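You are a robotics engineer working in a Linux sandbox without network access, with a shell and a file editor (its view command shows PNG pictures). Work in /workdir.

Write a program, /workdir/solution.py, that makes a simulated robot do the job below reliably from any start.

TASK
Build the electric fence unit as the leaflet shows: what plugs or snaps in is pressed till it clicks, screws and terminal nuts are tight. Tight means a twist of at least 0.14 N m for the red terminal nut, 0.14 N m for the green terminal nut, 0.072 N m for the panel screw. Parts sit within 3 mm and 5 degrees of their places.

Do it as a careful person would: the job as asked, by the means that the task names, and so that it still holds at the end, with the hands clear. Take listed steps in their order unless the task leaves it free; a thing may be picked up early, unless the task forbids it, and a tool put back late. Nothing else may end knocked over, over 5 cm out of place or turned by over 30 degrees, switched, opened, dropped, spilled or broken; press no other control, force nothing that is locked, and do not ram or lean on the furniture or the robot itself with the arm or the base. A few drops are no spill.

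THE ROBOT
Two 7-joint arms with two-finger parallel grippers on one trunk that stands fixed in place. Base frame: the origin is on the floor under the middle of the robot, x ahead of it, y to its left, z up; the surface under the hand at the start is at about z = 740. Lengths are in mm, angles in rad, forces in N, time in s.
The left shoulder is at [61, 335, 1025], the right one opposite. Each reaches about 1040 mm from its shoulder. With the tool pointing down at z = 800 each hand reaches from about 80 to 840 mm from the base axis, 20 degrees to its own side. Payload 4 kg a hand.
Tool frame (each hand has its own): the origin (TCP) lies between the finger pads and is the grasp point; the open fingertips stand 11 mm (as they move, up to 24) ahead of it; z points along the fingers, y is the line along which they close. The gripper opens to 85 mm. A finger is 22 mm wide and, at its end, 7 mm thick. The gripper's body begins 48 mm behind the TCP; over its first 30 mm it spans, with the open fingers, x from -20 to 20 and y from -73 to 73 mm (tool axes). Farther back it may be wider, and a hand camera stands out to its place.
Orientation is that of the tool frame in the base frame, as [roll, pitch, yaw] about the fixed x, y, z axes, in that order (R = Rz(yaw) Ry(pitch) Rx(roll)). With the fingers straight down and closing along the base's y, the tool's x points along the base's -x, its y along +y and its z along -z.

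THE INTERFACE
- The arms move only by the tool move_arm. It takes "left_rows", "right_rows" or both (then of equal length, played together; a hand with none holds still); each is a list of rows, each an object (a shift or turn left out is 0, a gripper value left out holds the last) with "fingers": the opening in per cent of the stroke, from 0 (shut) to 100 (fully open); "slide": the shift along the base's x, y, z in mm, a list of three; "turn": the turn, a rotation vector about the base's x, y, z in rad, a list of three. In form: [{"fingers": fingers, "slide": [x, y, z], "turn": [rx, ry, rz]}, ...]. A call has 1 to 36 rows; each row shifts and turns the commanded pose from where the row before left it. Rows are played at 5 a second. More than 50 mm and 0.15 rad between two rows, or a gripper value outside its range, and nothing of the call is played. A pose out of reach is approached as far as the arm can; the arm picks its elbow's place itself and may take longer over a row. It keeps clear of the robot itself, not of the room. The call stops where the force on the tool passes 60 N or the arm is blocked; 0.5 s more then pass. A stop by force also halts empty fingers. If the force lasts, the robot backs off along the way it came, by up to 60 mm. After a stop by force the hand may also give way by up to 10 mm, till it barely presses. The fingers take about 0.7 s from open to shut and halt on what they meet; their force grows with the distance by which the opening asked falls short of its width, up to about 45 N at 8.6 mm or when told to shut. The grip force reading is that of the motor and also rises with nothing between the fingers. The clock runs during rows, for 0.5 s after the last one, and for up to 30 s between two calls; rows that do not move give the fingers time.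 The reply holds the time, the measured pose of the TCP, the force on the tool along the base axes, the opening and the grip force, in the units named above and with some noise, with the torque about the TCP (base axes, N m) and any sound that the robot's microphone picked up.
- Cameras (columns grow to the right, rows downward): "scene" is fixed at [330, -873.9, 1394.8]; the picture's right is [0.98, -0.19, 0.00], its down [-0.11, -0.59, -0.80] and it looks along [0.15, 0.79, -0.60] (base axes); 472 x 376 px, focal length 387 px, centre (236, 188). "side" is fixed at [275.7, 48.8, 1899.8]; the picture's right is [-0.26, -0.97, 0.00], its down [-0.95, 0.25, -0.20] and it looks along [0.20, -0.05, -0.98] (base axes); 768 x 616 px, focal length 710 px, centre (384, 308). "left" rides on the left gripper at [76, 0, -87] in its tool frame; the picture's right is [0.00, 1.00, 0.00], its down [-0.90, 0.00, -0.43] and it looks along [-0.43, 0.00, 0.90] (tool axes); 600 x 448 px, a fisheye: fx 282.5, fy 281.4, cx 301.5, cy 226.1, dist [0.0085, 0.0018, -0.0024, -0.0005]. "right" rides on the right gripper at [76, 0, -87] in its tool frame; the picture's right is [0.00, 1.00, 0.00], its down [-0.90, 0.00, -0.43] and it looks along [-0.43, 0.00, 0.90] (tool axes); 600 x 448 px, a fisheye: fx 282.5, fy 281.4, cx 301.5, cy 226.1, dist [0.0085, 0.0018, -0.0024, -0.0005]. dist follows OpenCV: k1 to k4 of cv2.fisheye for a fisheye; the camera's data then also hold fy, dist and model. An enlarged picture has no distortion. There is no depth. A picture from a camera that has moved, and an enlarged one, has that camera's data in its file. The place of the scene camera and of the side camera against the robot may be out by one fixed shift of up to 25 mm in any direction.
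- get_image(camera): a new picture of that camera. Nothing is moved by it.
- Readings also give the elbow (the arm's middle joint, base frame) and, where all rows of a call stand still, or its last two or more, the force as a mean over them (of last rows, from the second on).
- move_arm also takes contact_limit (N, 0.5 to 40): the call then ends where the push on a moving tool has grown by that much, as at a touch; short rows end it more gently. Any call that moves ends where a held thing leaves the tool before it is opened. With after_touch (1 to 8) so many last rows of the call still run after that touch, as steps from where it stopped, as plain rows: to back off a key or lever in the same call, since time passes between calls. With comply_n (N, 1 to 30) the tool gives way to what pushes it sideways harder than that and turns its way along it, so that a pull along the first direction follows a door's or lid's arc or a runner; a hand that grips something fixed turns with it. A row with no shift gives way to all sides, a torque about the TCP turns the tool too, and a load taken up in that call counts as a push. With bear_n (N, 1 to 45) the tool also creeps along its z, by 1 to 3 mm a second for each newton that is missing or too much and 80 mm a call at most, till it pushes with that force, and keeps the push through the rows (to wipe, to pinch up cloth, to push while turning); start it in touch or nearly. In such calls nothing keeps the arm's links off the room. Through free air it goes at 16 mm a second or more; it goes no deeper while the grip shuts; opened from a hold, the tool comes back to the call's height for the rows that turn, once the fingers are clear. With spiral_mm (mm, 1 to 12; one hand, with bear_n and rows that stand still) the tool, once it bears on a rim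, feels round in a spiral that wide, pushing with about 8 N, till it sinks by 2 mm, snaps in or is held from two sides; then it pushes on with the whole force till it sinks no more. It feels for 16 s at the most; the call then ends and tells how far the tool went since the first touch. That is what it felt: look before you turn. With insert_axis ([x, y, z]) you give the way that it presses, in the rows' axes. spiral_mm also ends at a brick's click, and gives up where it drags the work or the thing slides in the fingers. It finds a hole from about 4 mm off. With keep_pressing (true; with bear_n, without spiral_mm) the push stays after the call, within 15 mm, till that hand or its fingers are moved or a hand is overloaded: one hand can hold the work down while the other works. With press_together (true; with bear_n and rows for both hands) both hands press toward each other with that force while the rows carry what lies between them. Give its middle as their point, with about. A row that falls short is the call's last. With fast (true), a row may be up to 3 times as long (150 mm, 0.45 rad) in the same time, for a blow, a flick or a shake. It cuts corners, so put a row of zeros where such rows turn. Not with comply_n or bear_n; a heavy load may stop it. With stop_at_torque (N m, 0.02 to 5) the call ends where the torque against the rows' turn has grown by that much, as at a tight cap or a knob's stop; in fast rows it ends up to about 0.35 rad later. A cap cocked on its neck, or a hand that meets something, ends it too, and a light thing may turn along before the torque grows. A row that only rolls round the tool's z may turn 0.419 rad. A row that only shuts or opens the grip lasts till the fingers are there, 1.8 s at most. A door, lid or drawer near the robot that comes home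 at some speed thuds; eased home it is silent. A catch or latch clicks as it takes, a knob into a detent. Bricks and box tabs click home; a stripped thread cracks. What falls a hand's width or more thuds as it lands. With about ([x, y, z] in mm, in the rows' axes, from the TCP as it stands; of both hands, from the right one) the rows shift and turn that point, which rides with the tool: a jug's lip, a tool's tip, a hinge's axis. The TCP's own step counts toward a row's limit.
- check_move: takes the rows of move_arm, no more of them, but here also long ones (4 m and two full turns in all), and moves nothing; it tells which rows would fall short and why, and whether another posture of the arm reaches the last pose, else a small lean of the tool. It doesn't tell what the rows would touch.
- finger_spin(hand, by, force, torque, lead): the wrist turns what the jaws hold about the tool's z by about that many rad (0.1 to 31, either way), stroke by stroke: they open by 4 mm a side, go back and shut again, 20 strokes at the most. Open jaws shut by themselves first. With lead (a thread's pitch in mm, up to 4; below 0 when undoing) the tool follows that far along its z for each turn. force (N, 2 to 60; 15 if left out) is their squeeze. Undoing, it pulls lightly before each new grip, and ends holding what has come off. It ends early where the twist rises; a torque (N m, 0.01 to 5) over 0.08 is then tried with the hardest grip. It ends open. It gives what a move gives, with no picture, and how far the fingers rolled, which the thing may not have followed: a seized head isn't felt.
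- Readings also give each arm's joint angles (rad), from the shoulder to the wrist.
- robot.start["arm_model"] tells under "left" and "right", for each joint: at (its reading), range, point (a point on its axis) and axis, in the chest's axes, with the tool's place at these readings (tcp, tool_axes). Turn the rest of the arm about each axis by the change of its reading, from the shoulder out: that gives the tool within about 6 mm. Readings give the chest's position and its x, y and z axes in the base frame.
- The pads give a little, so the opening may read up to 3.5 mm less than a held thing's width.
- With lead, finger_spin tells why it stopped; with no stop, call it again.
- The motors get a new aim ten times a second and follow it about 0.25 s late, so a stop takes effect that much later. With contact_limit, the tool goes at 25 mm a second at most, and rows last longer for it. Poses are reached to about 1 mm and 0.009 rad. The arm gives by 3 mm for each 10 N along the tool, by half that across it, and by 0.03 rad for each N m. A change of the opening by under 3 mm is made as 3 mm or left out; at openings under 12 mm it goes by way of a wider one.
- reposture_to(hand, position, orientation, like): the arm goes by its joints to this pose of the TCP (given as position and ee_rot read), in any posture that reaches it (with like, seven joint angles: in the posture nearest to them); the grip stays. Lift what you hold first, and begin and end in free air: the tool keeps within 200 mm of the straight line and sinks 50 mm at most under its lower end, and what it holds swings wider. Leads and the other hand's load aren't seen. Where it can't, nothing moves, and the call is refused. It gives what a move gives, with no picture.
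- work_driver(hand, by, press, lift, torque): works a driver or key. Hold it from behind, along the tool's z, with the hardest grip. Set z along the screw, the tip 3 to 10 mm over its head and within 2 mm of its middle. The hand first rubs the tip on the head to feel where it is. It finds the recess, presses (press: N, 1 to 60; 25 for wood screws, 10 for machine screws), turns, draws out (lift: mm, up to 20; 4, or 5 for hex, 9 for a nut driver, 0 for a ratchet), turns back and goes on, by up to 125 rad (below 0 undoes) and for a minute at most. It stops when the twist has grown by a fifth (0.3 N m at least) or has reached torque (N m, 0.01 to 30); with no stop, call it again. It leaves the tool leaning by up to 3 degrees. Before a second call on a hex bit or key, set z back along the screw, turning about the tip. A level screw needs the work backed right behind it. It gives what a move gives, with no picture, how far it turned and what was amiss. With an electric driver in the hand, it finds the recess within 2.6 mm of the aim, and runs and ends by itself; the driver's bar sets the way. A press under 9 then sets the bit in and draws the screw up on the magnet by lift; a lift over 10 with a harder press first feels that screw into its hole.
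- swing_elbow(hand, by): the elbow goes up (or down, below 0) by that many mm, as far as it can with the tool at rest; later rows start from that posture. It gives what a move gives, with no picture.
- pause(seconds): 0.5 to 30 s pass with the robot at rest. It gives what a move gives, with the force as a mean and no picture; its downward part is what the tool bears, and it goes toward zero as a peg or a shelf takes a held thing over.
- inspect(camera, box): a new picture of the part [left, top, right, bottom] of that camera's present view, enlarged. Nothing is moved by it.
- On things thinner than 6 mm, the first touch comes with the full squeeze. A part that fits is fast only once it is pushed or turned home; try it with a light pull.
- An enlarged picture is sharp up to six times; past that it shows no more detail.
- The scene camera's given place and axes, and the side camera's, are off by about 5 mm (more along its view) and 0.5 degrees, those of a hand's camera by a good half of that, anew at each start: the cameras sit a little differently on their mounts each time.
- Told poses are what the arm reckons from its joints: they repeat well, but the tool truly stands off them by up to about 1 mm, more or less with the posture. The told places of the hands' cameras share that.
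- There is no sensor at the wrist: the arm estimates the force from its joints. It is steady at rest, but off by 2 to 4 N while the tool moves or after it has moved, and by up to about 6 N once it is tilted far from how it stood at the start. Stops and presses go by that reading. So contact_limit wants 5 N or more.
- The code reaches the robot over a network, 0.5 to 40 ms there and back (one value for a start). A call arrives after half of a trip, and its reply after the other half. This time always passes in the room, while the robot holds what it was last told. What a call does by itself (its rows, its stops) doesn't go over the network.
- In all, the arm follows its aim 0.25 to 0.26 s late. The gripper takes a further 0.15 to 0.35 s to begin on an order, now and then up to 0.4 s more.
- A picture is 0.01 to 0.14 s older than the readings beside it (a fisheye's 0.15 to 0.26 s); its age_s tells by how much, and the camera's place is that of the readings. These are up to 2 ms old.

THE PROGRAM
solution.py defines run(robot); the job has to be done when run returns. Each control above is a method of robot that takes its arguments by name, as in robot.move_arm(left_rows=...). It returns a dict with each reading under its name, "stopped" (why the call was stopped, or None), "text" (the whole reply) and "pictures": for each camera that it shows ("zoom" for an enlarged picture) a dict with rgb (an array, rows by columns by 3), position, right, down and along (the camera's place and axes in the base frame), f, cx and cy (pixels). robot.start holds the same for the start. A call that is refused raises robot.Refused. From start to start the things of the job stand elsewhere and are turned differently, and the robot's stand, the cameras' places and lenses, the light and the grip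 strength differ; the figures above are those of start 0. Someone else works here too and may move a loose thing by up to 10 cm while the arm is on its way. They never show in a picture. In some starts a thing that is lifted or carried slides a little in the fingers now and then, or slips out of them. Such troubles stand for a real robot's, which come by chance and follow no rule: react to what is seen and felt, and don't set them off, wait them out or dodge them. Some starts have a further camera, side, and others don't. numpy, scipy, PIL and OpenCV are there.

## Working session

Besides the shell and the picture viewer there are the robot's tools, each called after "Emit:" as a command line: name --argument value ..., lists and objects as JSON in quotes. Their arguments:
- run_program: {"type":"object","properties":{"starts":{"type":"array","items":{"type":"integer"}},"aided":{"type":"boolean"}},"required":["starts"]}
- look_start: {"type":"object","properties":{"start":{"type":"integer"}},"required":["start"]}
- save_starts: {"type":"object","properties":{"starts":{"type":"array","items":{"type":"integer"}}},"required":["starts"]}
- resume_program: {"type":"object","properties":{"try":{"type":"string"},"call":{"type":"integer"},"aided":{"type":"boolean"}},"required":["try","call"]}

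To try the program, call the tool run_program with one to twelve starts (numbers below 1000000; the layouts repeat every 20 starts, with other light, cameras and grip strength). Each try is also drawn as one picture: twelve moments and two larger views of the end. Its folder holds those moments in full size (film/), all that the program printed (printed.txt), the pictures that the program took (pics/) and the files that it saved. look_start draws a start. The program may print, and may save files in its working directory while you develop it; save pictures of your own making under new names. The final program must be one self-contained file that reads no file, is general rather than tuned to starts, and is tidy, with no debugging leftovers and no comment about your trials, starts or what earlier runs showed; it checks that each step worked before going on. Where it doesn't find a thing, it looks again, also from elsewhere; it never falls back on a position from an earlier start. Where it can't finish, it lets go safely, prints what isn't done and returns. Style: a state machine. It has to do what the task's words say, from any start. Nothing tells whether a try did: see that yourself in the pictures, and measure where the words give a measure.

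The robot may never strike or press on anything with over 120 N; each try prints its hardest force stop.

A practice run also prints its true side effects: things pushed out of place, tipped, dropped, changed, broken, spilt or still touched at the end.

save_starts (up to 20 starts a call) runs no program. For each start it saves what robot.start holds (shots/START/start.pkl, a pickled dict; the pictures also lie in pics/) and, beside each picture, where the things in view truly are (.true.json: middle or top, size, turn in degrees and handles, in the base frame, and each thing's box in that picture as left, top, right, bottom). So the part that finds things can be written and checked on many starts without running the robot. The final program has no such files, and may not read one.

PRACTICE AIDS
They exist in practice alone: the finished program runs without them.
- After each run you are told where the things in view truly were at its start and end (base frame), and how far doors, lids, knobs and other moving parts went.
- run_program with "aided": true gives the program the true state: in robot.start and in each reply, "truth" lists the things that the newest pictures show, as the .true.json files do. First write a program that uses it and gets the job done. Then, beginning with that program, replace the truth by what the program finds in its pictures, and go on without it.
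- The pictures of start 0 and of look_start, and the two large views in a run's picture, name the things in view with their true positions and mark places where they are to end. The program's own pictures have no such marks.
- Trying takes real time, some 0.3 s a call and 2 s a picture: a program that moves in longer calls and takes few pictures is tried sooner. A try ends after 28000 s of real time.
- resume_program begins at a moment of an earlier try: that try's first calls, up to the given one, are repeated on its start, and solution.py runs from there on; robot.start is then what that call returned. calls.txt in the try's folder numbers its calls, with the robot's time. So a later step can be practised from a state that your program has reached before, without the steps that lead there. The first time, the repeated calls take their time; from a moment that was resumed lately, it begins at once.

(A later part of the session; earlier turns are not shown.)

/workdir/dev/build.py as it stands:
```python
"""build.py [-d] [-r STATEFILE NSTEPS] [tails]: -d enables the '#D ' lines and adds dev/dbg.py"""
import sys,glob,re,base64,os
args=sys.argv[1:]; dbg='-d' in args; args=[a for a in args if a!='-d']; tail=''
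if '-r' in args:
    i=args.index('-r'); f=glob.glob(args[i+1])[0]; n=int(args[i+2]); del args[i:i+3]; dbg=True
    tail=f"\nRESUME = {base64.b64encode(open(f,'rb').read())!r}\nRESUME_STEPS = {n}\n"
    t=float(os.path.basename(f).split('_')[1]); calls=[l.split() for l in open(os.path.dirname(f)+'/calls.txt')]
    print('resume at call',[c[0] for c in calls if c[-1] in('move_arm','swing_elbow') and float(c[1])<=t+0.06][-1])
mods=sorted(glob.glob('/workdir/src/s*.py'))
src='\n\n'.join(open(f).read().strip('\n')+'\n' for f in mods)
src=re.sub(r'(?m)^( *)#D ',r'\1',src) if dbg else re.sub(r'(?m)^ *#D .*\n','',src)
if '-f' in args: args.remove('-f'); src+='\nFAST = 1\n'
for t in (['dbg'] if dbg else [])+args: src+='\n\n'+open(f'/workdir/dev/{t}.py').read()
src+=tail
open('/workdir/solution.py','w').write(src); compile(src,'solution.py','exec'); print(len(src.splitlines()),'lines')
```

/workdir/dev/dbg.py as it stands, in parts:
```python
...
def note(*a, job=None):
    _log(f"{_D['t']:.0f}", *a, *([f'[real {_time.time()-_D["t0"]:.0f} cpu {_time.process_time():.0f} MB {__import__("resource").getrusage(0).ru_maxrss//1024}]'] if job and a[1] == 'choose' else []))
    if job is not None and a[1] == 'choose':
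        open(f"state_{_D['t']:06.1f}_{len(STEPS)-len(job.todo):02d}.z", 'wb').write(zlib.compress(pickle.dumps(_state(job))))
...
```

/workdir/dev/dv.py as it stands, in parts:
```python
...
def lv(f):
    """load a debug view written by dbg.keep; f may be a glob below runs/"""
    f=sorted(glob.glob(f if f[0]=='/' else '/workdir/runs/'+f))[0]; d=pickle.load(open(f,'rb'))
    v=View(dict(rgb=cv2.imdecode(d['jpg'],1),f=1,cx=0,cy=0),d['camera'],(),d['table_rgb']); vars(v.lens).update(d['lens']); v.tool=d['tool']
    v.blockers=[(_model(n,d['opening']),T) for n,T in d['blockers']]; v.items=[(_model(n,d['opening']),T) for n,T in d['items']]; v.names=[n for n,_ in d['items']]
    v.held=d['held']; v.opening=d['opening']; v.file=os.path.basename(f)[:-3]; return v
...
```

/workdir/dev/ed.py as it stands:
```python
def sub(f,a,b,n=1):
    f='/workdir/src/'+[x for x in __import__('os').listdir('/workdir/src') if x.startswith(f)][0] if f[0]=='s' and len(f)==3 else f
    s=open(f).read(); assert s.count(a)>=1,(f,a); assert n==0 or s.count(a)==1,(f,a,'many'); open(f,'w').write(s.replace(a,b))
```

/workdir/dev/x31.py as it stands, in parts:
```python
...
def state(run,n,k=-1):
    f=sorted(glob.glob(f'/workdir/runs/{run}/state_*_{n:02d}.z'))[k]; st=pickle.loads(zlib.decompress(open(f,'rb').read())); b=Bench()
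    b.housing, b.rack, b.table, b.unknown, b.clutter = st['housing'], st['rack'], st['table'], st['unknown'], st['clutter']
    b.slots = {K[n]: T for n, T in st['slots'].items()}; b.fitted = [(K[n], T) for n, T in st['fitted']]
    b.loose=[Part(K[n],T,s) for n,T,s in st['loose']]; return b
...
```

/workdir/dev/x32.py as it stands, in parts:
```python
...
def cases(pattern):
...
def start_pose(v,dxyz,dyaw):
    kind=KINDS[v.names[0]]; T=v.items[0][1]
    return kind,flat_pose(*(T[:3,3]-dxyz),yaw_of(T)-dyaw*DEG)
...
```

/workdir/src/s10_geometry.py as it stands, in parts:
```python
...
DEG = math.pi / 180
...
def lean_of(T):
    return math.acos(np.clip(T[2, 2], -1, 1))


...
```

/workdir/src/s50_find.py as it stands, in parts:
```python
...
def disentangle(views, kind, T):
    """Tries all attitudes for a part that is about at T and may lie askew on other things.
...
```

```bash
cd /workdir; cat dev/x32.py; grep -n "def disentangle" -B60 -A32 src/s50_find.py; cat dev/dbg.py
```

```text
from dv import *
import time,re
def cases(pattern):
    for d in sorted(glob.glob('/workdir/runs/'+pattern)):
        L=[l for l in open(d+'/log.txt') if not l.lstrip().startswith('~')]
        fs=sorted(glob.glob(d+'/v*_slant_*.vw'),key=lambda f:int(os.path.basename(f)[1:].split('_')[0])); groups=[]
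        for f in fs:
            n=int(os.path.basename(f)[1:].split('_')[0])
            if groups and n==groups[-1][-1][0]+1: groups[-1].append((n,f))
            else: groups.append([(n,f)])
        mo=[i for i,l in enumerate(L) if 'made out' in l]
        for g,i in zip(groups,mo):
            if 'askew' in L[i-1] and ':' in L[i-1] and 'sight' in L[i+1]:
                m=re.search(r'sight \[(.*?)\] (\S+)',L[i+1]); 
                yield d.split('/')[-1],[f for _,f in g],np.array(m.group(1).split(),float),float(m.group(2)),L[i-1].split()[2],L[i].split()[-1]
def start_pose(v,dxyz,dyaw):
    kind=KINDS[v.names[0]]; T=v.items[0][1]
    return kind,flat_pose(*(T[:3,3]-dxyz),yaw_of(T)-dyaw*DEG)
def rate(views,kind,guess,span):
    model=kind.model; slack=4+kind.size.mean()/4
    guess=search_pose(views,model,guess,(span,span,span,0.2)); found,share=fit_pose(views,model,guess,(3,3,3,0.15,0.15,0.2),slack/3)
    score=share*np.mean([colour_match(view,model,*render(view,model,found,unhidden=True)) for view in views])
    return score*sum(Outline(view,model,found).expected for view in views)**0.5,found,score
if __name__=='__main__':
    out={}
    for pat in sys.argv[2:]:
      for run,fs,dxyz,dyaw,old,sc in cases(pat):
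        views=[lv(f) for f in fs]; kind,T=start_pose(views[0],dxyz,dyaw); t=time.time()
        G=list(guesses_by_colour(views,kind,carry(T,kind.model.middle))); t1=time.time()-t
        R=[rate(views,kind,g,(4+kind.size.mean()/4)/3) for g in G]; k=int(np.argmax([r[0] for r in R])); w,F,s=R[k]
        print(run[4:],views[0].file,len(views),'old',old,'new',f'{lean_of(F)/DEG:.0f}:{w:.1f}/{s:.2f} #{k}',f'[{t1:.0f}+{time.time()-t-t1:.0f}s]',flush=True)
        out[run,views[0].file]=(fs,kind.name,F,s)
    pickle.dump(out,open(sys.argv[1],'wb'))
99-
100-
101-def settle(views, kind, T):
102-    """Tries all the ways in which a part that is about at T may rest. Gives the pose that accounts for
103-    the most edges, and its score. As the arm's postures disagree a little, each view is also heard alone."""
104-    grid, solid = render(views[0], kind.model, T)
105-    best = (0.0, T, 0.0)
106-    for rest in kind.rests:
107-        for _, guess in guess_poses(views[0], kind, grid[solid >= 0].mean(0), rest)[:4]:
108-            found, together = examine(views, kind, guess, 6.0)
109-            alone = [likeness([view], kind.model, found, (0.8, 0.8, 0.8, 0.005, 0.005, 0.005), 1.5)[1]
110-                     for view in clear_views(views, kind.model, found)]
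111-            score = (together + np.mean(alone or 0)) / 2
112-            edges = sum(Outline(view, kind.model, found).expected for view in views)
113-            hovering = abs(carry(found, kind.model.corners)[:, 2].min() - carry(rest, kind.model.corners)[:, 2].min())
114-            worth = score * edges ** 0.25 * math.exp(-max(hovering - 1.5, 0) / 5)
115-            #D note('    rest', round(lean_of(rest) / DEG), 'score', round(score, 2), 'edges', edges, 'z', round(hovering, 1), 'worth', round(worth, 2))
116-            best = max(best, (worth, found, score), key=lambda fit: fit[0])
117-    return best[1:]
118-
119-
120-def guesses_by_shape(view, kind, T):
121-    """Poses about at T, tipped over more and more, that would explain what a view from above shows there."""
122-    grid, solid = render(view, kind.model, T)
123-    for attitude in kind.attitudes():
124-        rest = shifted(attitude, (carry(T, kind.model.middle) - carry(attitude, kind.model.middle)) * UP)
125-        yield from (guess for _, guess in guess_poses(view, kind, grid[solid >= 0].mean(0), rest)[:4])
126-
127-
128-def guesses_by_colour(views, kind, middle, most=16):
129-    """Poses about a point, of any attitude and unlike each other, at which the most of a part has its colours in the views."""
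130-    model, cell = kind.model, np.linalg.norm(kind.size) / 20
131-    colours = np.array([solid.colour for solid in model.solids])
132-    steps = np.argwhere(np.ones((19, 19, 19))) - 9
133-    steps = steps[np.linalg.norm(steps, axis=1) <= 9]
134-    turns = Rotation.from_euler("ZYZ", [(azimuth, tilt, spin) for tilt in np.linspace(0, math.pi, 13)[:None if kind.headings else 4]
135-                                        for azimuth in np.linspace(0, 2 * math.pi, max(round(24 * math.sin(tilt)), 1), False)
136-                                        for spin in kind.yaws(np.eye(4), math.pi / 12)])
137-    totals = np.zeros((len(turns), len(steps)), np.float32)
138-    for view in views:
139-        way = unit(middle - view.eye)
140-        axes = np.array([unit(np.cross(view.camera[:3, 1], way)), unit(np.cross(way, np.cross(view.camera[:3, 1], way)))])
141-        patch = middle + cell * (np.moveaxis(np.indices((39, 39)), 0, -1) - 19) @ axes
142-        rays = (patch[9:-9, 9:-9] - view.eye).reshape(-1, 3)
143-        hits = [model.cast(model.middle + (view.eye - middle) @ R, rays @ R) for R in turns.as_matrix()]
144-        drawn = np.array([np.where(np.isfinite(depth), colours[solid], "") for depth, solid in hits])
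145-        shown = view.open_to((patch - way * kind.size.min() / 2).reshape(-1, 3)).reshape(39, 39)
146-        row, column = np.round(steps @ axes.T + 9).astype(int).T
147-        for colour in kind.colours:
148-            fits = np.where(view.has_colour(colour, view.project(patch)), 1, -1).astype(np.float32) * shown
149-            windows = np.lib.stride_tricks.sliding_window_view(fits, (21, 21)).reshape(19 * 19, -1)
150-            totals += ((drawn == colour).astype(np.float32) @ windows.T)[:, 19 * row + column]
151-    best = totals.max(1)
152-    for _ in range(most):
153-        k = best.argmax()
154-        T = pose(turn=turns[k].as_rotvec())
155-        yield shifted(T, middle + cell * steps[totals[k].argmax()] - carry(T, model.middle))
156-        best[(turns * turns[k].inv()).magnitude() < 0.45] = -np.inf
157-
158-
159:def disentangle(views, kind, T):
160-    """Tries all attitudes for a part that is about at T and may lie askew on other things.
161-    Gives the pose that accounts for the most edges, and its score."""
162-    model, slack, fits = kind.model, 4 + kind.size.mean() / 4, []
163-    for guesses, span in ((guesses_by_shape(views[0], kind, T), slack), (guesses_by_colour(views, kind, carry(T, model.middle)), slack / 3)):
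164-        for guess in guesses:
165-            guess = search_pose(views, model, guess, (span, span, span, 0.2))
166-            found, share = fit_pose(views, model, guess, (3, 3, 3, 0.15, 0.15, 0.2), slack / 3)
167-            score = share * np.mean([colour_match(view, model, *render(view, model, found, unhidden=True)) for view in views])
168-            fits.append((score * sum(Outline(view, model, found).expected for view in views) ** 0.5, found, score))
169-    #D note('    askew', *(f'{lean_of(T) / DEG:.0f}:{w:.1f}/{s:.2f}' for w, T, s in sorted(fits, key=lambda fit: -fit[0])[:12:2]))
170-    return max(fits, key=lambda fit: fit[0])[1:]
171-
172-
173-def sightings(views, kinds, fallen):
174-    """(score, kind, pose) for all that looks like one of the kinds, standing, or also fallen over."""
175-    found, tried = [], []
176-    steepest_first = sorted(((view, *lead) for view in views for lead in leads(view, kinds)), key=lambda lead: lead[0].ray(lead[2])[2])
177-    for view, kind, middle in steepest_first:
178-        place = view.on_level(middle, TABLE + 15)
179-        earlier = [(seen, at, score) for other, seen, at, score in tried if other is kind and np.linalg.norm(at - place) < 20]
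180-        if len(earlier) >= 5 or any(score > 0.65 or (seen is view and np.linalg.norm(at - place) < 1.5) for seen, at, score in earlier):
181-            continue
182-        score, T = max((guess_poses(view, kind, middle, rest)[0] for rest in kind.rests[:None if fallen else 1]),
183-                       key=lambda guess: guess[0])
184-        if score > 0.4:
185-            T, score = examine(views, kind, T)
186-            found.append((score, kind, T))
187-        tried.append((kind, view, place, score))
188-    return found
189-
190-
191-def white_rectangles(views, size, z, most=4):
import pickle, time as _time, traceback, base64, zlib
np.set_printoptions(precision=2, suppress=True, linewidth=200)
_D = dict(t=0.0, n=0, t0=_time.time())
def _log(*a):
    with open('log.txt', 'a') as f: print(*a, file=f)
def _state(job):
    b = job.bench
    return dict(housing=b.housing, fitted=[(k.name, T) for k, T in b.fitted], loose=[(p.kind.name, p.pose, p.sure) for p in b.loose], rack=b.rack, slots={k.name: T for k, T in b.slots.items()},
                table=b.table, unknown=b.unknown, clutter=b.clutter, todo=len(job.todo), hand=job.hand.name, t=_D['t'], hands={h.name: (h.mount, h.table_rgb, h.shoulder) for h in job.hands})
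def note(*a, job=None):
    _log(f"{_D['t']:.0f}", *a, *([f'[real {_time.time()-_D["t0"]:.0f} cpu {_time.process_time():.0f} MB {__import__("resource").getrusage(0).ru_maxrss//1024}]'] if job and a[1] == 'choose' else []))
    if job is not None and a[1] == 'choose':
        open(f"state_{_D['t']:06.1f}_{len(STEPS)-len(job.todo):02d}.z", 'wb').write(zlib.compress(pickle.dumps(_state(job))))
def trace(h, r):
    _D['t'] = r.get('time', _D['t'])
    extra = {k: v for k, v in r.items() if v is not None and not k.startswith(('left_', 'right_', 'chest', 'arm_')) and k not in ('text', 'pictures', 'time') and 'joints allow' not in k}
    _log(f"      ~{_D['t']:.1f}", h.name[0], h.position.round(1), 'F', h.force, 'w', h.opening, 'tw', round(h.twist(h.pose), 1), 'q', np.array(r[h.name + '_joint angles']).round(1), extra or '')
def keep(job, name, views, items):
    for v in views if job.todo else ():
        _D['n'] += 1
        f = f"v{_D['n']:03d}_{name}_{job.todo[0].kind.name.replace(' ', '')}"
        pickle.dump(dict(jpg=cv2.imencode('.jpg', v.image.rgb, [1, 96])[1], lens=vars(v.lens), tool=v.tool, camera=v.camera, table_rgb=v.image.table_rgb, opening=job.hand.opening,
                         items=[(_name(m), T) for m, T in items or []], blockers=[(_name(m), T) for m, T in v.blockers], held=job.held), open(f + '.vw', 'wb'))
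def _kinds(): return {k.name: k for k in globals().values() if isinstance(k, Kind)}
def _name(m):
    for k in _kinds().values():
        if k.model is m: return k.name
    return 'rack' if m is RACK else 'empty' if m is EMPTY_HOUSING else 'fingers'
RESUME = None
import os
if 'FAST' in globals():
    def tighten(self):
        self.progress.fast = True; return self.verify
    Job.tighten = tighten
    MOST_SETBACKS = 5
    _stop = Job.stop
    def stop(self):
        if len(self.todo) > 1 and self.todo[0].kind not in (PANEL, BOARD) and self.held is None and self.bench.housing is not None:
            note('SKIPPED', self.todo.pop(0).kind.name); self.progress = Progress()
            return self.choose
        return _stop(self)
    Job.stop = stop
def run(robot):
    try:
        if RESUME is None: return Job(robot).run()
        st = pickle.loads(zlib.decompress(base64.b64decode(RESUME))); K = _kinds()
        class R:
            def __init__(s): s.start = dict(robot.start); s.start.setdefault('arm_model', {n: {'point': [None, v[2] - np.array(robot.start['chest position'])]} for n, v in st['hands'].items()})
            def __getattr__(s, k): return getattr(robot, k)
        job = Job(R()); b = job.bench
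        b.housing, b.rack, b.table, b.unknown = st['housing'], st['rack'], st['table'], st['unknown']
        b.slots = {K[n]: T for n, T in st.get('slots', {}).items()}
        b.clutter = st.get('clutter', b.unknown > TABLE)
        b.fitted = [(K[n], T) for n, T in st['fitted']]
        for n, T, known in st['loose']: b.loose.append(Part(K[n], T, known))
        for h in job.hands:
            h.mount, h.table_rgb, _ = st['hands'][h.name]
            if h.name == st['hand']: job.hand = h
        job.todo = job.todo[len(STEPS) - st['todo']:][:RESUME_STEPS]; job.relief = b.relief(); job.state = job.choose; job.run()
    except Exception:
        _log(traceback.format_exc()); raise
```

```bash
cd /workdir; python3 dev/build.py -r 'runs/037_start174/state_*_00.z' 1; cd dev; cat > x33.py <<'EOF'
from x32 import *
n=0
for run,fs,dxyz,dyaw,old,sc in cases(sys.argv[1]):
    views=[lv(f) for f in fs]; kind,T=start_pose(views[0],dxyz,dyaw); t=time.time()
    F,s=disentangle(views,kind,T); print(run,views[0].file,'old',old,'new',round(lean_of(F)/DEG),round(s,2),round(time.time()-t),'s',flush=True)
    n+=1
    if n>=int(sys.argv[2]): break
EOF
OMP_NUM_THREADS=1 timeout 200 python3 x33.py '037_start173' 2
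```

```text
resume at call 77
2532 lines
037_start173 v053_slant_transformer old 134:14.0/0.41 new 134 0.57 79 s
037_start173 v062_slant_transformer old 148:7.0/0.22 new 125 0.56 72 s
```

Emit:
resume_program --try "037_start174" --call 77

```text
start 174: the program ran to its end; ended at 133 s after 26 calls; force stops 0; side effects: none; picture: runs/038_start174/film.png
truly, at the start (base frame, mm): battery pack middle [510.0, 243.0, 767.0], turned 30.0 degrees; pulse capacitor middle [777.0, -243.0, 764.0], turned -168.0 degrees; pulse transformer middle [891.0, -525.0, 766.0], turned -25.0 degrees; round siren middle [616.0, -238.0, 758.0], turned 8.0 degrees; control board middle [510.0, 382.0, 756.0], turned -115.0 degrees; fence unit panel middle [773.0, 359.0, 766.0], turned -161.0 degrees; plug-in relay middle [617.0, -458.0, 754.0], turned -153.0 degrees; red fuse middle [515.0, -275.0, 759.0], turned -90.0 degrees; yellow fuse middle [515.0, -315.0, 759.0], turned -90.0 degrees; panel screw middle [740.0, -378.0, 748.0], turned -10.0 degrees; panel screw middle [667.0, -396.0, 748.0], turned -142.0 degrees; rocker switch middle [713.0, -324.0, 752.0], turned -8.0 degrees; rocker switch middle [627.0, -301.0, 752.0], turned 112.0 degrees; rocker switch middle [906.0, -331.0, 752.0], turned 155.0 degrees; rocker switch middle [537.0, -182.0, 752.0], turned 142.0 degrees; voltage display middle [681.0, -265.0, 750.0], turned 94.0 degrees
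truly, at the end (base frame, mm): battery pack middle [510.0, 243.0, 767.0], turned 30.0 degrees; pulse capacitor middle [777.0, -243.0, 764.0], turned -168.0 degrees; pulse transformer middle [730.0, -121.0, 776.0], turned 90.0 degrees; round siren middle [616.0, -238.0, 758.0], turned 8.0 degrees; control board middle [510.0, 382.0, 756.0], turned -115.0 degrees; fence unit panel middle [773.0, 359.0, 766.0], turned -161.0 degrees; plug-in relay middle [617.0, -458.0, 754.0], turned -153.0 degrees; red fuse middle [515.0, -275.0, 759.0], turned -90.0 degrees; yellow fuse middle [515.0, -315.0, 759.0], turned -90.0 degrees; panel screw middle [740.0, -378.0, 748.0], turned -10.0 degrees; panel screw middle [667.0, -396.0, 748.0], turned -142.0 degrees; rocker switch middle [713.0, -324.0, 752.0], turned -8.0 degrees; rocker switch middle [627.0, -301.0, 752.0], turned 112.0 degrees; rocker switch middle [906.0, -331.0, 752.0], turned 155.0 degrees; rocker switch middle [537.0, -182.0, 752.0], turned 142.0 degrees; voltage display middle [681.0, -265.0, 750.0], turned 94.0 degrees
The fence unit is built.
```

```bash
cd /workdir; dev/lg 038_start174 0 200 all | cut -c1-200 | grep -A14 "== take"
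```

```text
103 == take transformer
      ~104.9 r [ 889.5 -523.7  801.5] F [-0.7  0.9  0.7] w 44.0 tw -0.3 q [-0.2  1.3 -0.2  0.6  0.5  0.8 -0.5]
      ~106.2 r [ 888.3 -524.8  818.6] F [-0.8  0.9 -5.2] w 44.0 tw -0.3 q [-0.2  1.1 -0.1  0.9  0.5  0.5 -0.6]
106 == carry transformer
      ~108.5 r [ 889.5 -524.4  908.7] F [ 0.5  0.4 -5.3] w 44.0 tw -0.3 q [-0.3  1.  -0.2  0.8  0.5  0.6 -0.5]
      ~113.6 r [ 729.4 -124.7  899.2] F [-1.1 -0.8 -6.3] w 44.0 tw 1.5 q [-0.2  1.2 -1.   0.7  0.4  1.3  1.2]
      ~114.3 r [ 730.1 -125.6  898.5] F [-0.8 -1.  -4.7] w 44.0 tw 1.5 q [-0.2  1.2 -1.   0.7  0.4  1.3  1.2]
114 == align transformer
      ~115.0 r [ 730.1 -125.6  898.7] F [-1.  -1.1 -4.6] w 44.0 tw 1.5 q [-0.2  1.2 -1.   0.7  0.4  1.3  1.2]
115   in hand [-0.55 -0.31  0.24] raw 0.4 [ 0.22  0.45 -0.13] 0.93 0.93
115   parent [-0.    1.14 -0.16] 0.08 0.92
      ~116.8 r [ 730.  -123.9  898.5] F [ 0.4 -0.1 -5.5] w 44.0 tw 1.5 q [-0.2  1.2 -1.   0.7  0.4  1.3  1.3]
117 == insert transformer
      ~122.1 r [ 730.2 -123.1  817.3] F [-1.3 -1.4 -5.3] w 44.0 tw 1.5 q [-0.2  1.3 -0.9  0.8  0.4  1.2  1.3]
122   touch -0.6 True
```

```bash
cd /workdir; cat src/s00_head.py src/s60_bench.py
```

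```text
import copy
import functools
import itertools
import math
import re

import cv2
import numpy as np
from scipy import ndimage
from scipy.optimize import least_squares
from scipy.spatial import ConvexHull
from scipy.spatial.transform import Rotation
# ----------------------------------------------------------------------------
# What stands where on the table
# ----------------------------------------------------------------------------

MAP_CORNER = np.array([0.0, -1000.0])
MAP_SHAPE = (1200, 2000)
CELL = 4
CELLS = MAP_CORNER + CELL * (np.moveaxis(np.indices((MAP_SHAPE[0] // CELL, MAP_SHAPE[1] // CELL)), 0, -1) + 0.5)


def fill_hull(image, places, value):
    """Fills the convex hull of some (column, row) places."""
    corners = np.round(8 * np.clip(places, -4000, 4000)).astype(np.int32)
    cv2.fillConvexPoly(image, cv2.convexHull(corners), value, shift=3)


def silhouettes(view):
    """For each solid that stands in a view's way: its colour, the height of its top and its pixels."""
    for model, T in view.blockers:
        for solid in model.solids:
            corners = carry(T, solid.corners)
            if view.lens.shows(view.project(corners), -300).any():
                shape = np.zeros(view.lens.size[::-1], np.uint8)
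                fill_hull(shape, view.project(corners), 1)
                yield solid.colour, corners[:, 2].max(), shape


def read_view(view):
    """For each pixel: down to which height over the table its line of sight is known to be free (255: none),
    and whether it shows something unknown."""
    ground = view.mask("ground")
    free, known = np.where(ground, 0, 255).astype(np.uint8), np.zeros(ground.shape, np.uint8)
    for colour, top, shape in silhouettes(view):
        known |= shape
        shown = (shape > 0) if colour == "any" else (shape > 0) & (view.mask(colour) | ground)
        free[shown] = np.maximum(free[shown] % 255, int(np.clip(top - TABLE, 0, 254)))
    return cv2.dilate(free, np.ones((3, 3))), (cv2.dilate(known, np.ones((7, 7))) == 0) & ~ground


def read_strays(view, kind):
    """For each pixel: 1 where it shows something stray in a kind's colours, -1 where it cannot show that kind, else 0.
    On white, grey things stand out only by being darker or bluer than what is round them, and from shadows by their edges."""
    def patch(mm):
        return np.ones((int(mm / view.mm_per_pixel(view.on_level(view.lens.centre, TABLE + RIM))) | 1,) * 2, np.uint8)

    def morph(mask, how, mm):
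        return cv2.morphologyEx(mask.astype(np.uint8), how, patch(mm)) > 0

    shell, fittings, known = np.zeros((3, *view.lens.size[::-1]), bool)
    for colour, _, shape in silhouettes(view):
        if colour == "white":
            shell |= shape > 0
        elif colour != "wood":
            near = morph(shape, cv2.MORPH_DILATE, 4)
            fittings |= near
            known |= near & (colour == "any" or view.mask(colour))
    soft = cv2.medianBlur(view.image.rgb, len(patch(2.6))).astype(np.float32) + 4
    value, tint = soft.max(2), np.log(soft[..., 2] / soft[..., 0])
    bright = view.mask("white") & (value > 0.7 * cv2.morphologyEx(value, cv2.MORPH_CLOSE, patch(34)))
    bright &= tint < np.median(np.r_[0, tint[bright & shell]]) + 0.05
    edges = (np.hypot(*view.image.slopes(1.0)).max(2) > 4) & ~fittings
    white = bright | (view.mask("white") & ~morph(edges, cv2.MORPH_DILATE, kind.size.min()))
    own, plain = view.mask(*kind.colours) & ~white, view.mask("ground") | white
    stray = morph(own & ~known & ~plain, cv2.MORPH_OPEN, 1.5)
    stray |= morph(stray, cv2.MORPH_DILATE, 7) & morph(edges, cv2.MORPH_CLOSE, 2.5) & view.mask("metal") & view.mask(*kind.colours)
    stray = ndimage.binary_fill_holes(morph(stray, cv2.MORPH_CLOSE, 4))
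    return np.where(stray, 1, np.where(plain | (known & ~own), -1, 0))


def strays(views, kind, housing):
    """(fullness, middle) for the lumps of space, in or on the unit, in which the views show something stray in a kind's
    colours. The fullness, from 0 to 1, tells how far such a lump fills that kind's size."""
    cell, readings = max(kind.size.mean() / 10, 1.5), [read_strays(view, kind) for view in views]
    x, y, z = np.arange(-95, 95, cell), np.arange(-130, 130, cell), np.arange(FLOOR, RIM + 50, cell)
    filled = np.zeros((len(x), len(y), len(z)), np.float32)
    for k, level in enumerate(z):
        points = carry(housing, np.stack(np.meshgrid(x, y, [level], indexing="ij"), -1)[:, :, 0])
        votes = np.array([reading[view.index(view.project(points))] for view, reading in zip(views, readings)])
        likely = (votes > 0).sum(0) >= 2
        votes = votes[:, likely] * np.array([view.open_to(points[likely], 1.5) for view in views])
        filled[likely, k] = ((votes > 0).sum(0) >= 2) & (votes >= 0).all(0)
    side = round(sum(solid.volume for solid in kind.model.solids) ** (1 / 3) / cell)
    fullness = ndimage.uniform_filter(filled, side, mode="constant")
    depth = ndimage.gaussian_filter(filled, side / 2, mode="constant")
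    peaks = (depth == ndimage.maximum_filter(depth, 2 * side + 1)) & (fullness > 0.25)
    return [(fullness[i, j, k], carry(housing, (x[i], y[j], z[k]))) for i, j, k in np.argwhere(peaks)]


def scan_ground(views, placed):
    """For each cell: whether it is bare green table, and how high something unknown may stand on it. An unknown
    thing is what shows in the pictures, is none of the placed things, and that no view sees past."""
    readings = [(view, *read_view(view.behind(placed))) for view in views]

    def votes(cells, z):
        points = np.column_stack([CELLS[cells], np.full(cells.sum(), z)])
        counts = np.zeros((len(points), 3), int)
        for view, free, strange in readings:
            uv = view.project(points)
            at = view.index(uv)
            counts += np.stack([view.has_colour("table", uv), free[at] < z - TABLE, strange[at]], 1) & view.lens.shows(uv)[:, None]
        maps = np.zeros((3, *cells.shape), int)
        maps[:, cells] = counts.T
        return maps

    green = (votes(np.ones(CELLS.shape[:2], bool), TABLE)[0] >= 2).astype(np.uint8)
    table = np.zeros_like(green)
    fill_hull(table, np.argwhere(cv2.morphologyEx(green, cv2.MORPH_OPEN, np.ones((5, 5))))[:, ::-1], 1)
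    heights = np.full(table.shape, TABLE, np.float32)
    cells = cv2.dilate(cv2.erode(table, np.ones((7, 7))), np.ones((1, 101))) > 0
    for z in (4, 10, 16, 22, 28, 36, 46, 58, 70, 85, 100, 115):
        _, past, strange = votes(cells, TABLE + z)
        filled = (past == 0) & (strange >= 2)
        heights[filled] = TABLE + (1.1 * z + 4 if z < 115 else 300)
        if z <= 10:
            table[strange >= np.maximum(past, 2)] = 0
        if z >= 22:
            cells = cv2.dilate(filled.astype(np.uint8), np.ones((3, 3))) > 0
    return table, np.minimum(heights, TABLE + standing_limit(heights > TABLE))


def standing_limit(footprints):
    """How high things with these footprints can stand: by their thickness, and leaning back from their fronts."""
    solid = ndimage.binary_fill_holes(ndimage.binary_closing(footprints, np.ones((3, 3))) | footprints)
    labels, count = ndimage.label(solid)
    thickness = np.r_[0, ndimage.maximum(ndimage.distance_transform_edt(solid), labels, np.arange(1, count + 1))]
    rows = np.arange(len(solid))[:, None]
    from_front = rows - np.maximum.accumulate(np.where(solid, 0, rows), 0)
    return np.minimum(20 + 2.5 * CELL * thickness[labels], 32 + 2 * CELL * from_front).astype(np.float32)


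class Relief:
    """The height of all that stands on the table, for each square millimetre, in tenths of a millimetre."""

    def __init__(self, placed, unknown):
        heights = np.full(MAP_SHAPE, 10 * TABLE, np.int16)
        pieces = [carry(T, solid.corners) for model, T in placed for solid in model.solids]
        for corners in sorted(pieces, key=lambda corners: corners[:, 2].max()):
            fill_hull(heights, (corners[:, :2] - MAP_CORNER)[:, ::-1], round(10 * corners[:, 2].max()))
        self.widened = {0: np.maximum(heights, (10 * unknown).astype(np.int16).repeat(CELL, 0).repeat(CELL, 1))}

    def over(self, points, margin):
        """How far the things within `margin` of some points stand over them, at the most."""
        if margin not in self.widened:
            disc = cv2.getStructuringElement(cv2.MORPH_ELLIPSE, (2 * margin + 1,) * 2)
            self.widened[margin] = cv2.dilate(self.widened[0], disc)
        i, j = np.clip(np.round(points[:, :2] - MAP_CORNER), 0, np.subtract(MAP_SHAPE, 1)).astype(int).T
        return float((self.widened[margin][i, j] / 10 - points[:, 2]).max())


class Part:
    """A part that lies loose. It is not `sure` while it may have fallen over unseen, and `askew` on top of other things."""

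    def __init__(self, kind, T, sure):
        self.kind, self.pose, self.sure, self.askew = kind, T, sure, False

    @property
    def middle(self):
        return carry(self.pose, self.kind.model.middle)

    @property
    def fallen(self):
        return lean_of(self.pose) > 0.5


class Bench:
    """The housing, the parts that are fitted (in its frame), the loose parts and all the rest."""

    def __init__(self):
        self.housing = None
        self.fitted = [(HOUSING, np.eye(4))]
        self.loose = []
        self.false_leads = []       # (kind, place) for where a part has been sought in vain
        self.rack = None
        self.slots = {}             # for each fuse, its pose in the rack
        self.table = np.zeros(CELLS.shape[:2], np.uint8)
        self.unknown = np.full(CELLS.shape[:2], TABLE, np.float32)
        self.clutter = np.zeros(CELLS.shape[:2], bool)

    def seat_of(self, kind):
        return next(T for other, T in self.fitted if other is kind)

    def pose_of(self, kind):
        return self.housing @ self.seat_of(kind)

    def unit(self):
        """(model, pose) for the housing and all that is fitted to it."""
        return [] if self.housing is None else [(kind.model, self.housing @ T) for kind, T in self.fitted]

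    def is_over_unit(self, point):
        return (np.abs(carry(inverse(self.housing), point)[:2]) < (90, 125)).all()

    def placed(self, without=None):
        """(model, pose) for all the known things."""
        loose = [(part.kind.model, part.pose) for part in self.loose if part is not without]
        return self.unit() + loose + ([] if self.rack is None else [(RACK, self.rack)])

    def around(self, part):
        """The known things that may hide a part."""
        return [(model, T) for model, T in self.placed(part) if model.gap(carry(inverse(T), [part.middle]))[0] < 100]

    def relief(self, without=None, caution=1.0):
        """The relief without one loose part. The heights of the unknown things are upper bounds;
        for the low ones among them, `caution` is the share of that bound to reckon with."""
        labels, _ = ndimage.label(self.unknown > TABLE)
        tall = np.isin(labels, labels[self.unknown > TABLE + 130])
        return Relief(self.placed(without), TABLE + (self.unknown - TABLE) * np.where(tall, 1, caution))

    def doubt(self, point):
        """What speaks against a sighting where something else has stood from the start."""
        i, j = np.clip((point[:2] - MAP_CORNER) // CELL, 0, np.subtract(self.clutter.shape, 1)).astype(int)
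        return 0.2 * self.clutter[i, j]

    def note_fitted(self, part, step):
        """Counts a part as one with the unit from now on. The panel hides all that was fitted before it."""
        seat = self.seat_of(step.parent) @ step.seat
        self.fitted = [*self.fitted[:1 if part.kind is PANEL else None], (part.kind, seat)]
        self.loose.remove(part)

    def note_unseated(self, part):
        """Counts a part that has been fitted as loose again."""
        self.fitted = [(kind, seat) for kind, seat in self.fitted if kind is not part.kind]
        self.loose.append(part)

    def in_vain(self, kind, point):
        """How often a kind has been sought in vain about a point."""
        return sum(other is kind and np.linalg.norm(place - point) < 15 for other, place in self.false_leads)

    def find_parts(self, views, wanted, fallen, lost_at=None, hunches=()):
        """Adds the missing parts that show in the views. `wanted` lists a kind for each part that is yet to be fitted.
        Of the sightings and hunches it takes those that are clear, have not proved false, and lie near where the part was lost."""
        def missing(kind):
            return wanted.count(kind) > sum(part.kind is kind for part in self.loose)

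        def promise(score, part):
            away = 0 if lost_at is None else np.linalg.norm((part.middle - lost_at)[:2])
            return score - 0.3 * self.in_vain(part.kind, part.middle) - away / 1000

        views = [view.behind(self.unit()) for view in views]
        if missing(PANEL):
            T, share = find_white_box(views, PANEL.model, (178, 248), PANEL_TOP)
            if share > 0.4:
                self.loose.append(Part(PANEL, T, True))
        views = [view.behind([(PANEL.model, part.pose) for part in self.loose if part.kind is PANEL]) for view in views]
        kinds = [kind for kind in dict.fromkeys(wanted) if missing(kind) and kind is not PANEL]
        found = [*hunches, *sightings(views, kinds, fallen)]
        for kind in kinds if fallen else ():
            found += [(0.2 + fullness / 2, kind, pose(middle - kind.model.middle)) for fullness, middle in strays(views, kind, self.housing)]
        found = [(score - self.doubt(carry(T, kind.model.middle)), Part(kind, T, not fallen)) for score, kind, T in found]
        for score, part in sorted(found, key=lambda one: -promise(*one)):
            taken = not self.is_over_unit(part.middle) and any(model.gap(carry(inverse(T), [part.middle]))[0] < 2.5 for model, T in self.placed())
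            #D note('sighting', part.kind.name, part.middle, round(lean_of(part.pose) / DEG), round(score, 2), 'doubt', self.doubt(part.middle), 'promise', round(promise(score, part), 2), 'taken' if taken else '') if fallen else None
            if score > 0.3 and missing(part.kind) and not taken:
                self.loose.append(part)
                #D note('stock', part.kind.name, part.pose[:3, 3], round(yaw_of(part.pose) / DEG), round(lean_of(part.pose) / DEG), round(score, 2))
        self.note_slots()

    def note_slots(self):
        """Notes where the fuses stand in their rack, and so the rack."""
        for part in self.loose:
            if part.kind.stand and part.sure and not (part.fallen or part.askew):
                self.slots[part.kind] = part.pose
        if YELLOW_FUSE in self.slots:
            self.rack = shifted(self.slots[YELLOW_FUSE], -RACK_SLOT * UP)

    def take_stock(self, views, wide_views, wanted):
        """Notes all that a survey's views show. Once the table has been surveyed, parts may also have fallen over."""
        for part in list(self.loose):
            if part.kind is PANEL or examine([view.behind(self.unit()) for view in views], part.kind, part.pose)[1] < 0.3:
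                self.loose.remove(part)
        again = self.table.any()
        self.find_parts(views, wanted, again)
        self.table, self.unknown = scan_ground(views + wide_views, self.placed())
        if not again:
            self.clutter = ndimage.binary_dilation((self.unknown > TABLE) | (ndimage.binary_fill_holes(self.table) > self.table))

    def free_spots(self, relief, radius):
        """(place, room) for places on the green table that have more room round them than `radius`."""
        clear = (relief.widened[0][::CELL, ::CELL] <= 10 * (TABLE + 1)) & (self.table > 0)
        room = CELL * cv2.distanceTransform(clear.astype(np.uint8), cv2.DIST_L2, 3)[::5, ::5]
        return list(zip(CELLS[::5, ::5][room > radius], room[room > radius]))
```

```bash
cd /workdir; sed -n 1,100p src/s50_find.py; sed -n 190,290p src/s50_find.py
```

```text
# ----------------------------------------------------------------------------
# Finding things in pictures
# ----------------------------------------------------------------------------

def render(view, model, T, samples=22, unhidden=False):
    """A grid of pixel places round a model, and the solid that each one shows (-1 for none)."""
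    uv = view.project(carry(T, model.corners))
    step = (uv.max(0) - uv.min(0)).max() / samples
    grid = np.stack(np.meshgrid(*(np.arange(a - 3.5 * step, b + 4 * step, step) for a, b in zip(uv.min(0), uv.max(0)))), -1)
    back, ways = inverse(T), view.ray(grid.reshape(-1, 2))
    depth, solid = model.cast(carry(back, view.eye), ways @ back[:3, :3].T)
    shown = np.isfinite(depth)
    if unhidden:
        shown[shown] = view.open_to(view.eye + depth[shown, None] * ways[shown], -0.5)
    return grid, np.where(shown, solid, -1).reshape(grid.shape[:2])


def colour_match(view, model, grid, solid):
    """0 to 1: how far a rendered model has its colours in the picture."""
    colours = np.array([s.colour for s in model.solids] + ["any"])[solid]
    patches = {colour: grid[colours == colour] for colour in set(colours.ravel()) - {"any"}}
    matches = [view.has_colour(colour, uv).mean() for colour, uv in patches.items()]
    return np.average(matches, weights=[math.sqrt(len(uv)) for uv in patches.values()]) if patches else 0.0


def agreement(view, model, grid, solid):
    """0 to 1: how far a rendered model has its colours in the picture, with bare ground round it."""
    inside = (solid >= 0).astype(np.uint8)
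    ring = grid[cv2.dilate(inside, np.ones((7, 7))) > cv2.dilate(inside, np.ones((3, 3)))]
    colours = {model.solids[k].colour for k in np.unique(solid[solid >= 0])} - {"any"}
    alike = np.any([view.has_colour(colour, ring) for colour in colours], 0)
    apart = np.where(view.has_colour("ground", ring), 1, 0.5 * ~alike).mean() if colours else 0.0
    return colour_match(view, model, grid, solid) * (0.2 + 0.8 * apart)


def clear_views(views, model, T, most=3):
    """The views that show the model best: unhidden, near and from above."""
    corners = carry(T, model.corners[::max(len(model.corners) // 24, 1)])
    centre = carry(T, model.middle)
    rated = [(view.open_to(corners).mean(), view) for view in views]
    best = max([share for share, _ in rated] + [0.5])
    shown = [view for share, view in rated if share >= best - 0.15]
    return sorted(shown, key=lambda view: view.mm_per_pixel(centre) / unit(view.eye - centre)[2])[:most]


def likeness(views, model, T, spread, reach_mm):
    """Moves a model to the edges in the views. Gives its pose, and from 0 to 1 how like it they look there."""
    T, share = fit_pose(views, model, T, spread, reach_mm)
    return T, math.sqrt(share) * np.mean([agreement(view, model, *render(view, model, T)) for view in views])


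def examine(views, kind, T, slack=4.0):
    """Fits a part that lies about at T. Gives its pose and a score from 0 to 1."""
    views = clear_views(views, kind.model, T)
    if not views:
        return T, 0.0
    spin = 0.2 if len(kind.yaws(T, 1)) > 1 else 0
    tilt = 0.004 if lean_of(T) < 0.03 or len(views) < 2 else 0.02
    T = search_pose(views, kind.model, T, (slack, slack, 0, spin))
    return likeness(views, kind.model, T, (3, 3, 0.7, tilt, tilt, spin), 1.0)


def blobs(view, mask):
    """The middle and the pixels of each separate patch of a mask that lies wholly in the view."""
    mask = cv2.morphologyEx(mask.astype(np.uint8), cv2.MORPH_OPEN, np.ones((3, 3)))
    mask = cv2.morphologyEx(mask, cv2.MORPH_CLOSE, np.ones((3, 3)))
    count, labels, stats, middles = cv2.connectedComponentsWithStats(mask)
    for k in range(1, count):
        x, y, width, height, area = stats[k]
        if area >= 20 and view.lens.shows(np.array([(x, y), (x + width, y + height)]), 1).all():
            yield middles[k], np.argwhere(labels[y:y + height, x:x + width] == k)[:, ::-1] + (x, y)


def leads(view, kinds):
    """(kind, middle) for the patches that have about a kind's size and colours: of what is not ground,
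    of what is neither ground nor white, and of what has the kind's own colours."""
    things = [*blobs(view, ~view.mask("ground")), *blobs(view, ~view.mask("ground", "white"))]
    for kind in kinds:
        small, medium, large = np.sort(kind.size)
        coloured = view.mask(*kind.colours)
        for middle, pixels in [*things, *blobs(view, coloured)]:
            area = len(pixels) * view.mm_per_pixel(view.on_level(middle, TABLE + 15)) ** 2
            if 0.3 * small * medium < area < 2.4 * medium * large and coloured[view.index(pixels)].mean() > 0.5:
                yield kind, middle


def guess_poses(view, kind, middle, rest):
    """(score, pose) for each turn of a part that rests in a given way, as it would explain a blob; the best first."""
    guesses = []
    for yaw in kind.yaws(rest, math.pi / 8):
        T = flat_pose(0, 0, 0, yaw) @ rest
        centre = carry(T, kind.model.middle)
        T = shifted(T, view.on_level(middle, centre[2]) - centre)
        grid, solid = render(view, kind.model, T, 14)
        off = middle - grid[solid >= 0].mean(0)
        guesses.append((agreement(view, kind.model, grid + off, solid),
                        shifted(T, view.on_level(middle + off, centre[2]) - view.on_level(middle, centre[2]))))
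    return sorted(guesses, key=lambda guess: -guess[0])



def white_rectangles(views, size, z, most=4):
    """Poses, on the table, of the places that look like a white rectangle of this size at height z."""
    cell = 4.0
    points = np.stack(np.meshgrid(np.arange(100, 1100, cell), np.arange(-800, 800, cell), [z], indexing="ij"), -1)[:, :, 0]
    white, seen = np.zeros((2, *points.shape[:2]), np.float32)
    for view in views:
        shown = view.open_to(points.reshape(-1, 3)).reshape(seen.shape)
        white[shown] += view.has_colour("metal", view.project(points[shown])) - 0.5
        seen += shown
    white /= np.maximum(seen, 1)
    a, b = np.meshgrid(*[np.arange(-45, 46) * cell] * 2, indexing="ij")
    yaws = np.arange(0, math.pi, math.pi / 24)
    response = []
    for yaw in yaws:
        out = np.maximum(np.abs(a * math.cos(yaw) + b * math.sin(yaw)) - size[0] / 2,
                         np.abs(b * math.cos(yaw) - a * math.sin(yaw)) - size[1] / 2)
        inner, outer = out < 0, (out >= 0) & (out < 24)
        response.append(cv2.filter2D(white, -1, inner / inner.sum() - outer / outer.sum()))
    response = np.array(response)
    for _ in range(most):
        k, i, j = np.unravel_index(response.argmax(), response.shape)
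        yield flat_pose(*points[i, j, :2], TABLE, yaws[k])
        response[:, max(i - 15, 0):i + 15, max(j - 15, 0):j + 15] = -1


def find_white_box(views, model, size, z):
    """The pose of the housing or the panel, and the share of its edges that shows there."""
    best = (None, 0.0)
    for guess in white_rectangles(views, size, TABLE + z):
        for T in (guess, guess @ flat_pose(0, 0, 0, math.pi)):
            chosen = clear_views(views, model, T)
            if chosen:
                T = search_pose(chosen, model, T, (20, 20, 0, 0.15))
                T, share = fit_pose(chosen, model, T, (4, 4, 4, 0.01, 0.01, 0.02), 3.0)
                shown = np.any([view.open_to(carry(T, rectangle(*size, z))) for view in views], 0).mean()
                best = max(best, (T, share * shown), key=lambda fit: fit[1])
    return best


def calibrate(views, housing):
    """The housing's pose and the camera's mount that make one hand's views of the housing agree,
    and by how many mm the views still differ."""
    rim, mount = pose((0, 0, RIM)), NOMINAL_MOUNT
    for span in ((14, 14, 12, 0.05), (3, 3, 3, 0.01)):
        seen = []
        for view in views:
            view.camera = view.tool @ mount
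            T = search_pose([view], HOUSING.model, housing, span)
            T, _ = fit_pose([view], HOUSING.model, T, (5, 5, 5, 0.02, 0.02, 0.02))
            seen.append(inverse(view.camera) @ T @ rim)

        def unpack(x):
            return flat_pose(x[0], x[1], TABLE + x[2], x[3]), NOMINAL_MOUNT @ pose(x[4:7], x[7:])

        def misses(x):
            T, mount = unpack(x)
            found = [view.tool @ mount @ one for view, one in zip(views, seen)]
            apart = [np.r_[(F - T @ rim)[:3, 3] / 0.4, turn_between(T, F) / 0.002] for F in found]
            return np.r_[np.ravel(apart), x[2] / 0.5, x[4:] / (2, 2, 4, 0.004, 0.004, 0.004)]

        fit = least_squares(misses, np.r_[housing[:2, 3], 0, yaw_of(housing), np.zeros(6)], loss="soft_l1", f_scale=2)
        housing, mount = unpack(fit.x)
    return housing, mount, 0.4 * np.abs(fit.fun[:-7].reshape(-1, 6)[:, :3]).max()


def blade_evidence(view, T):
    """How much better a relay's blade fits a view's edges at pose T than a quarter turn from it."""
    view = view.behind([(RELAY_BODY, T)])
    totals = []
    for turn in (0, math.pi / 2):
        outline = Outline(view, RELAY_BLADE, T @ flat_pose(0, 0, 0, turn), 2.0, 0.5)
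        places = outline.uv[:, None] + np.linspace(-0.4, 0.4, 5)[:, None] / outline.scale * outline.normals[:, None]
        contrast = view.contrast(places, outline.normals[:, None], 1.0).max(1)
        totals.append((contrast / (contrast + 10) - 0.3).sum() * 2 * outline.scale)
    return totals[0] - totals[1]


def fit_in_hand(view, kind, T):
    """The pose of a held part that is thought to be at T, and the share of its edges that shows there. Between
    the pads it can slide and swivel. One camera tells little of how far off a small part is, so that is weighed
    against where it was gripped, and where its weight would have drawn it."""
    model, pads = kind.model, view.tool[:3, [2, 0, 1]]
    fits = [fit_pose([view], model, search_pose([view], model, T, span, pads), (2, 2, 1, 0.02, 0.015, swivel), axes=pads)
            for span, swivel in (((1.5, 3, 1.5, 0), 0.02), ((10, 7, 0, 0.2), 0.05))]
    found, share = fits[int(fits[1][1] > fits[0][1] + 0.07)]
    middle = carry(found, model.middle)
    blur = 0.2 * np.linalg.norm(middle - view.eye) / np.sort(kind.size)[1]
    farther = np.linspace(-8, 8, 161)[:, None] * unit(middle - view.eye)
    slide = middle + farther - carry(T, model.middle)
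    aside, down = np.linalg.norm(slide[:, :2], axis=1), slide[:, 2]
    doubt = ((farther ** 2).sum(1) / blur ** 2 + np.minimum((aside / 0.9) ** 2, 7 + (aside / 4) ** 2)
             + np.minimum((down / 0.6) ** 2, 5 + (down / 5) ** 2))
    #D note('  in hand', slide[doubt.argmin()], 'raw', round(slide[80, 2], 1), turn_between(T, found) / DEG, round(fits[0][1], 2), round(fits[1][1], 2))
    return shifted(found, farther[doubt.argmin()]), share
```

```bash
cd /workdir; grep -l "Traceback" runs/0[23]*/log.txt runs/0[23]*/printed.txt 2>/dev/null | head; python3 dev/build.py -d; df -h /workdir | tail -1; du -sh runs
```

```text
2529 lines
/dev/vda        252G   12G   70G  15% /
11G	runs
```

```bash
cd /workdir/dev; python3 - <<'EOF'
from ed import sub
sub('s80','''            except (Setback, self.robot.Refused) as setback:
                print(f"{self.state.__name__}: {setback}")
                #D note('SETBACK', setback)
''','''            except (Setback, self.robot.Refused, ValueError) as setback:
                print(f"{self.state.__name__}: {setback}")
                #D note('SETBACK', setback, traceback.format_exc() if isinstance(setback, ValueError) else '')
''')
sub('s80','''    def run(self):
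        while''','''    def run(self):
        """Goes from state to state. A refused call, or a fit that finds nothing to work on, is a setback too."""
        while''')
EOF
cd ..; python3 dev/build.py -d
```

```text
2530 lines
```

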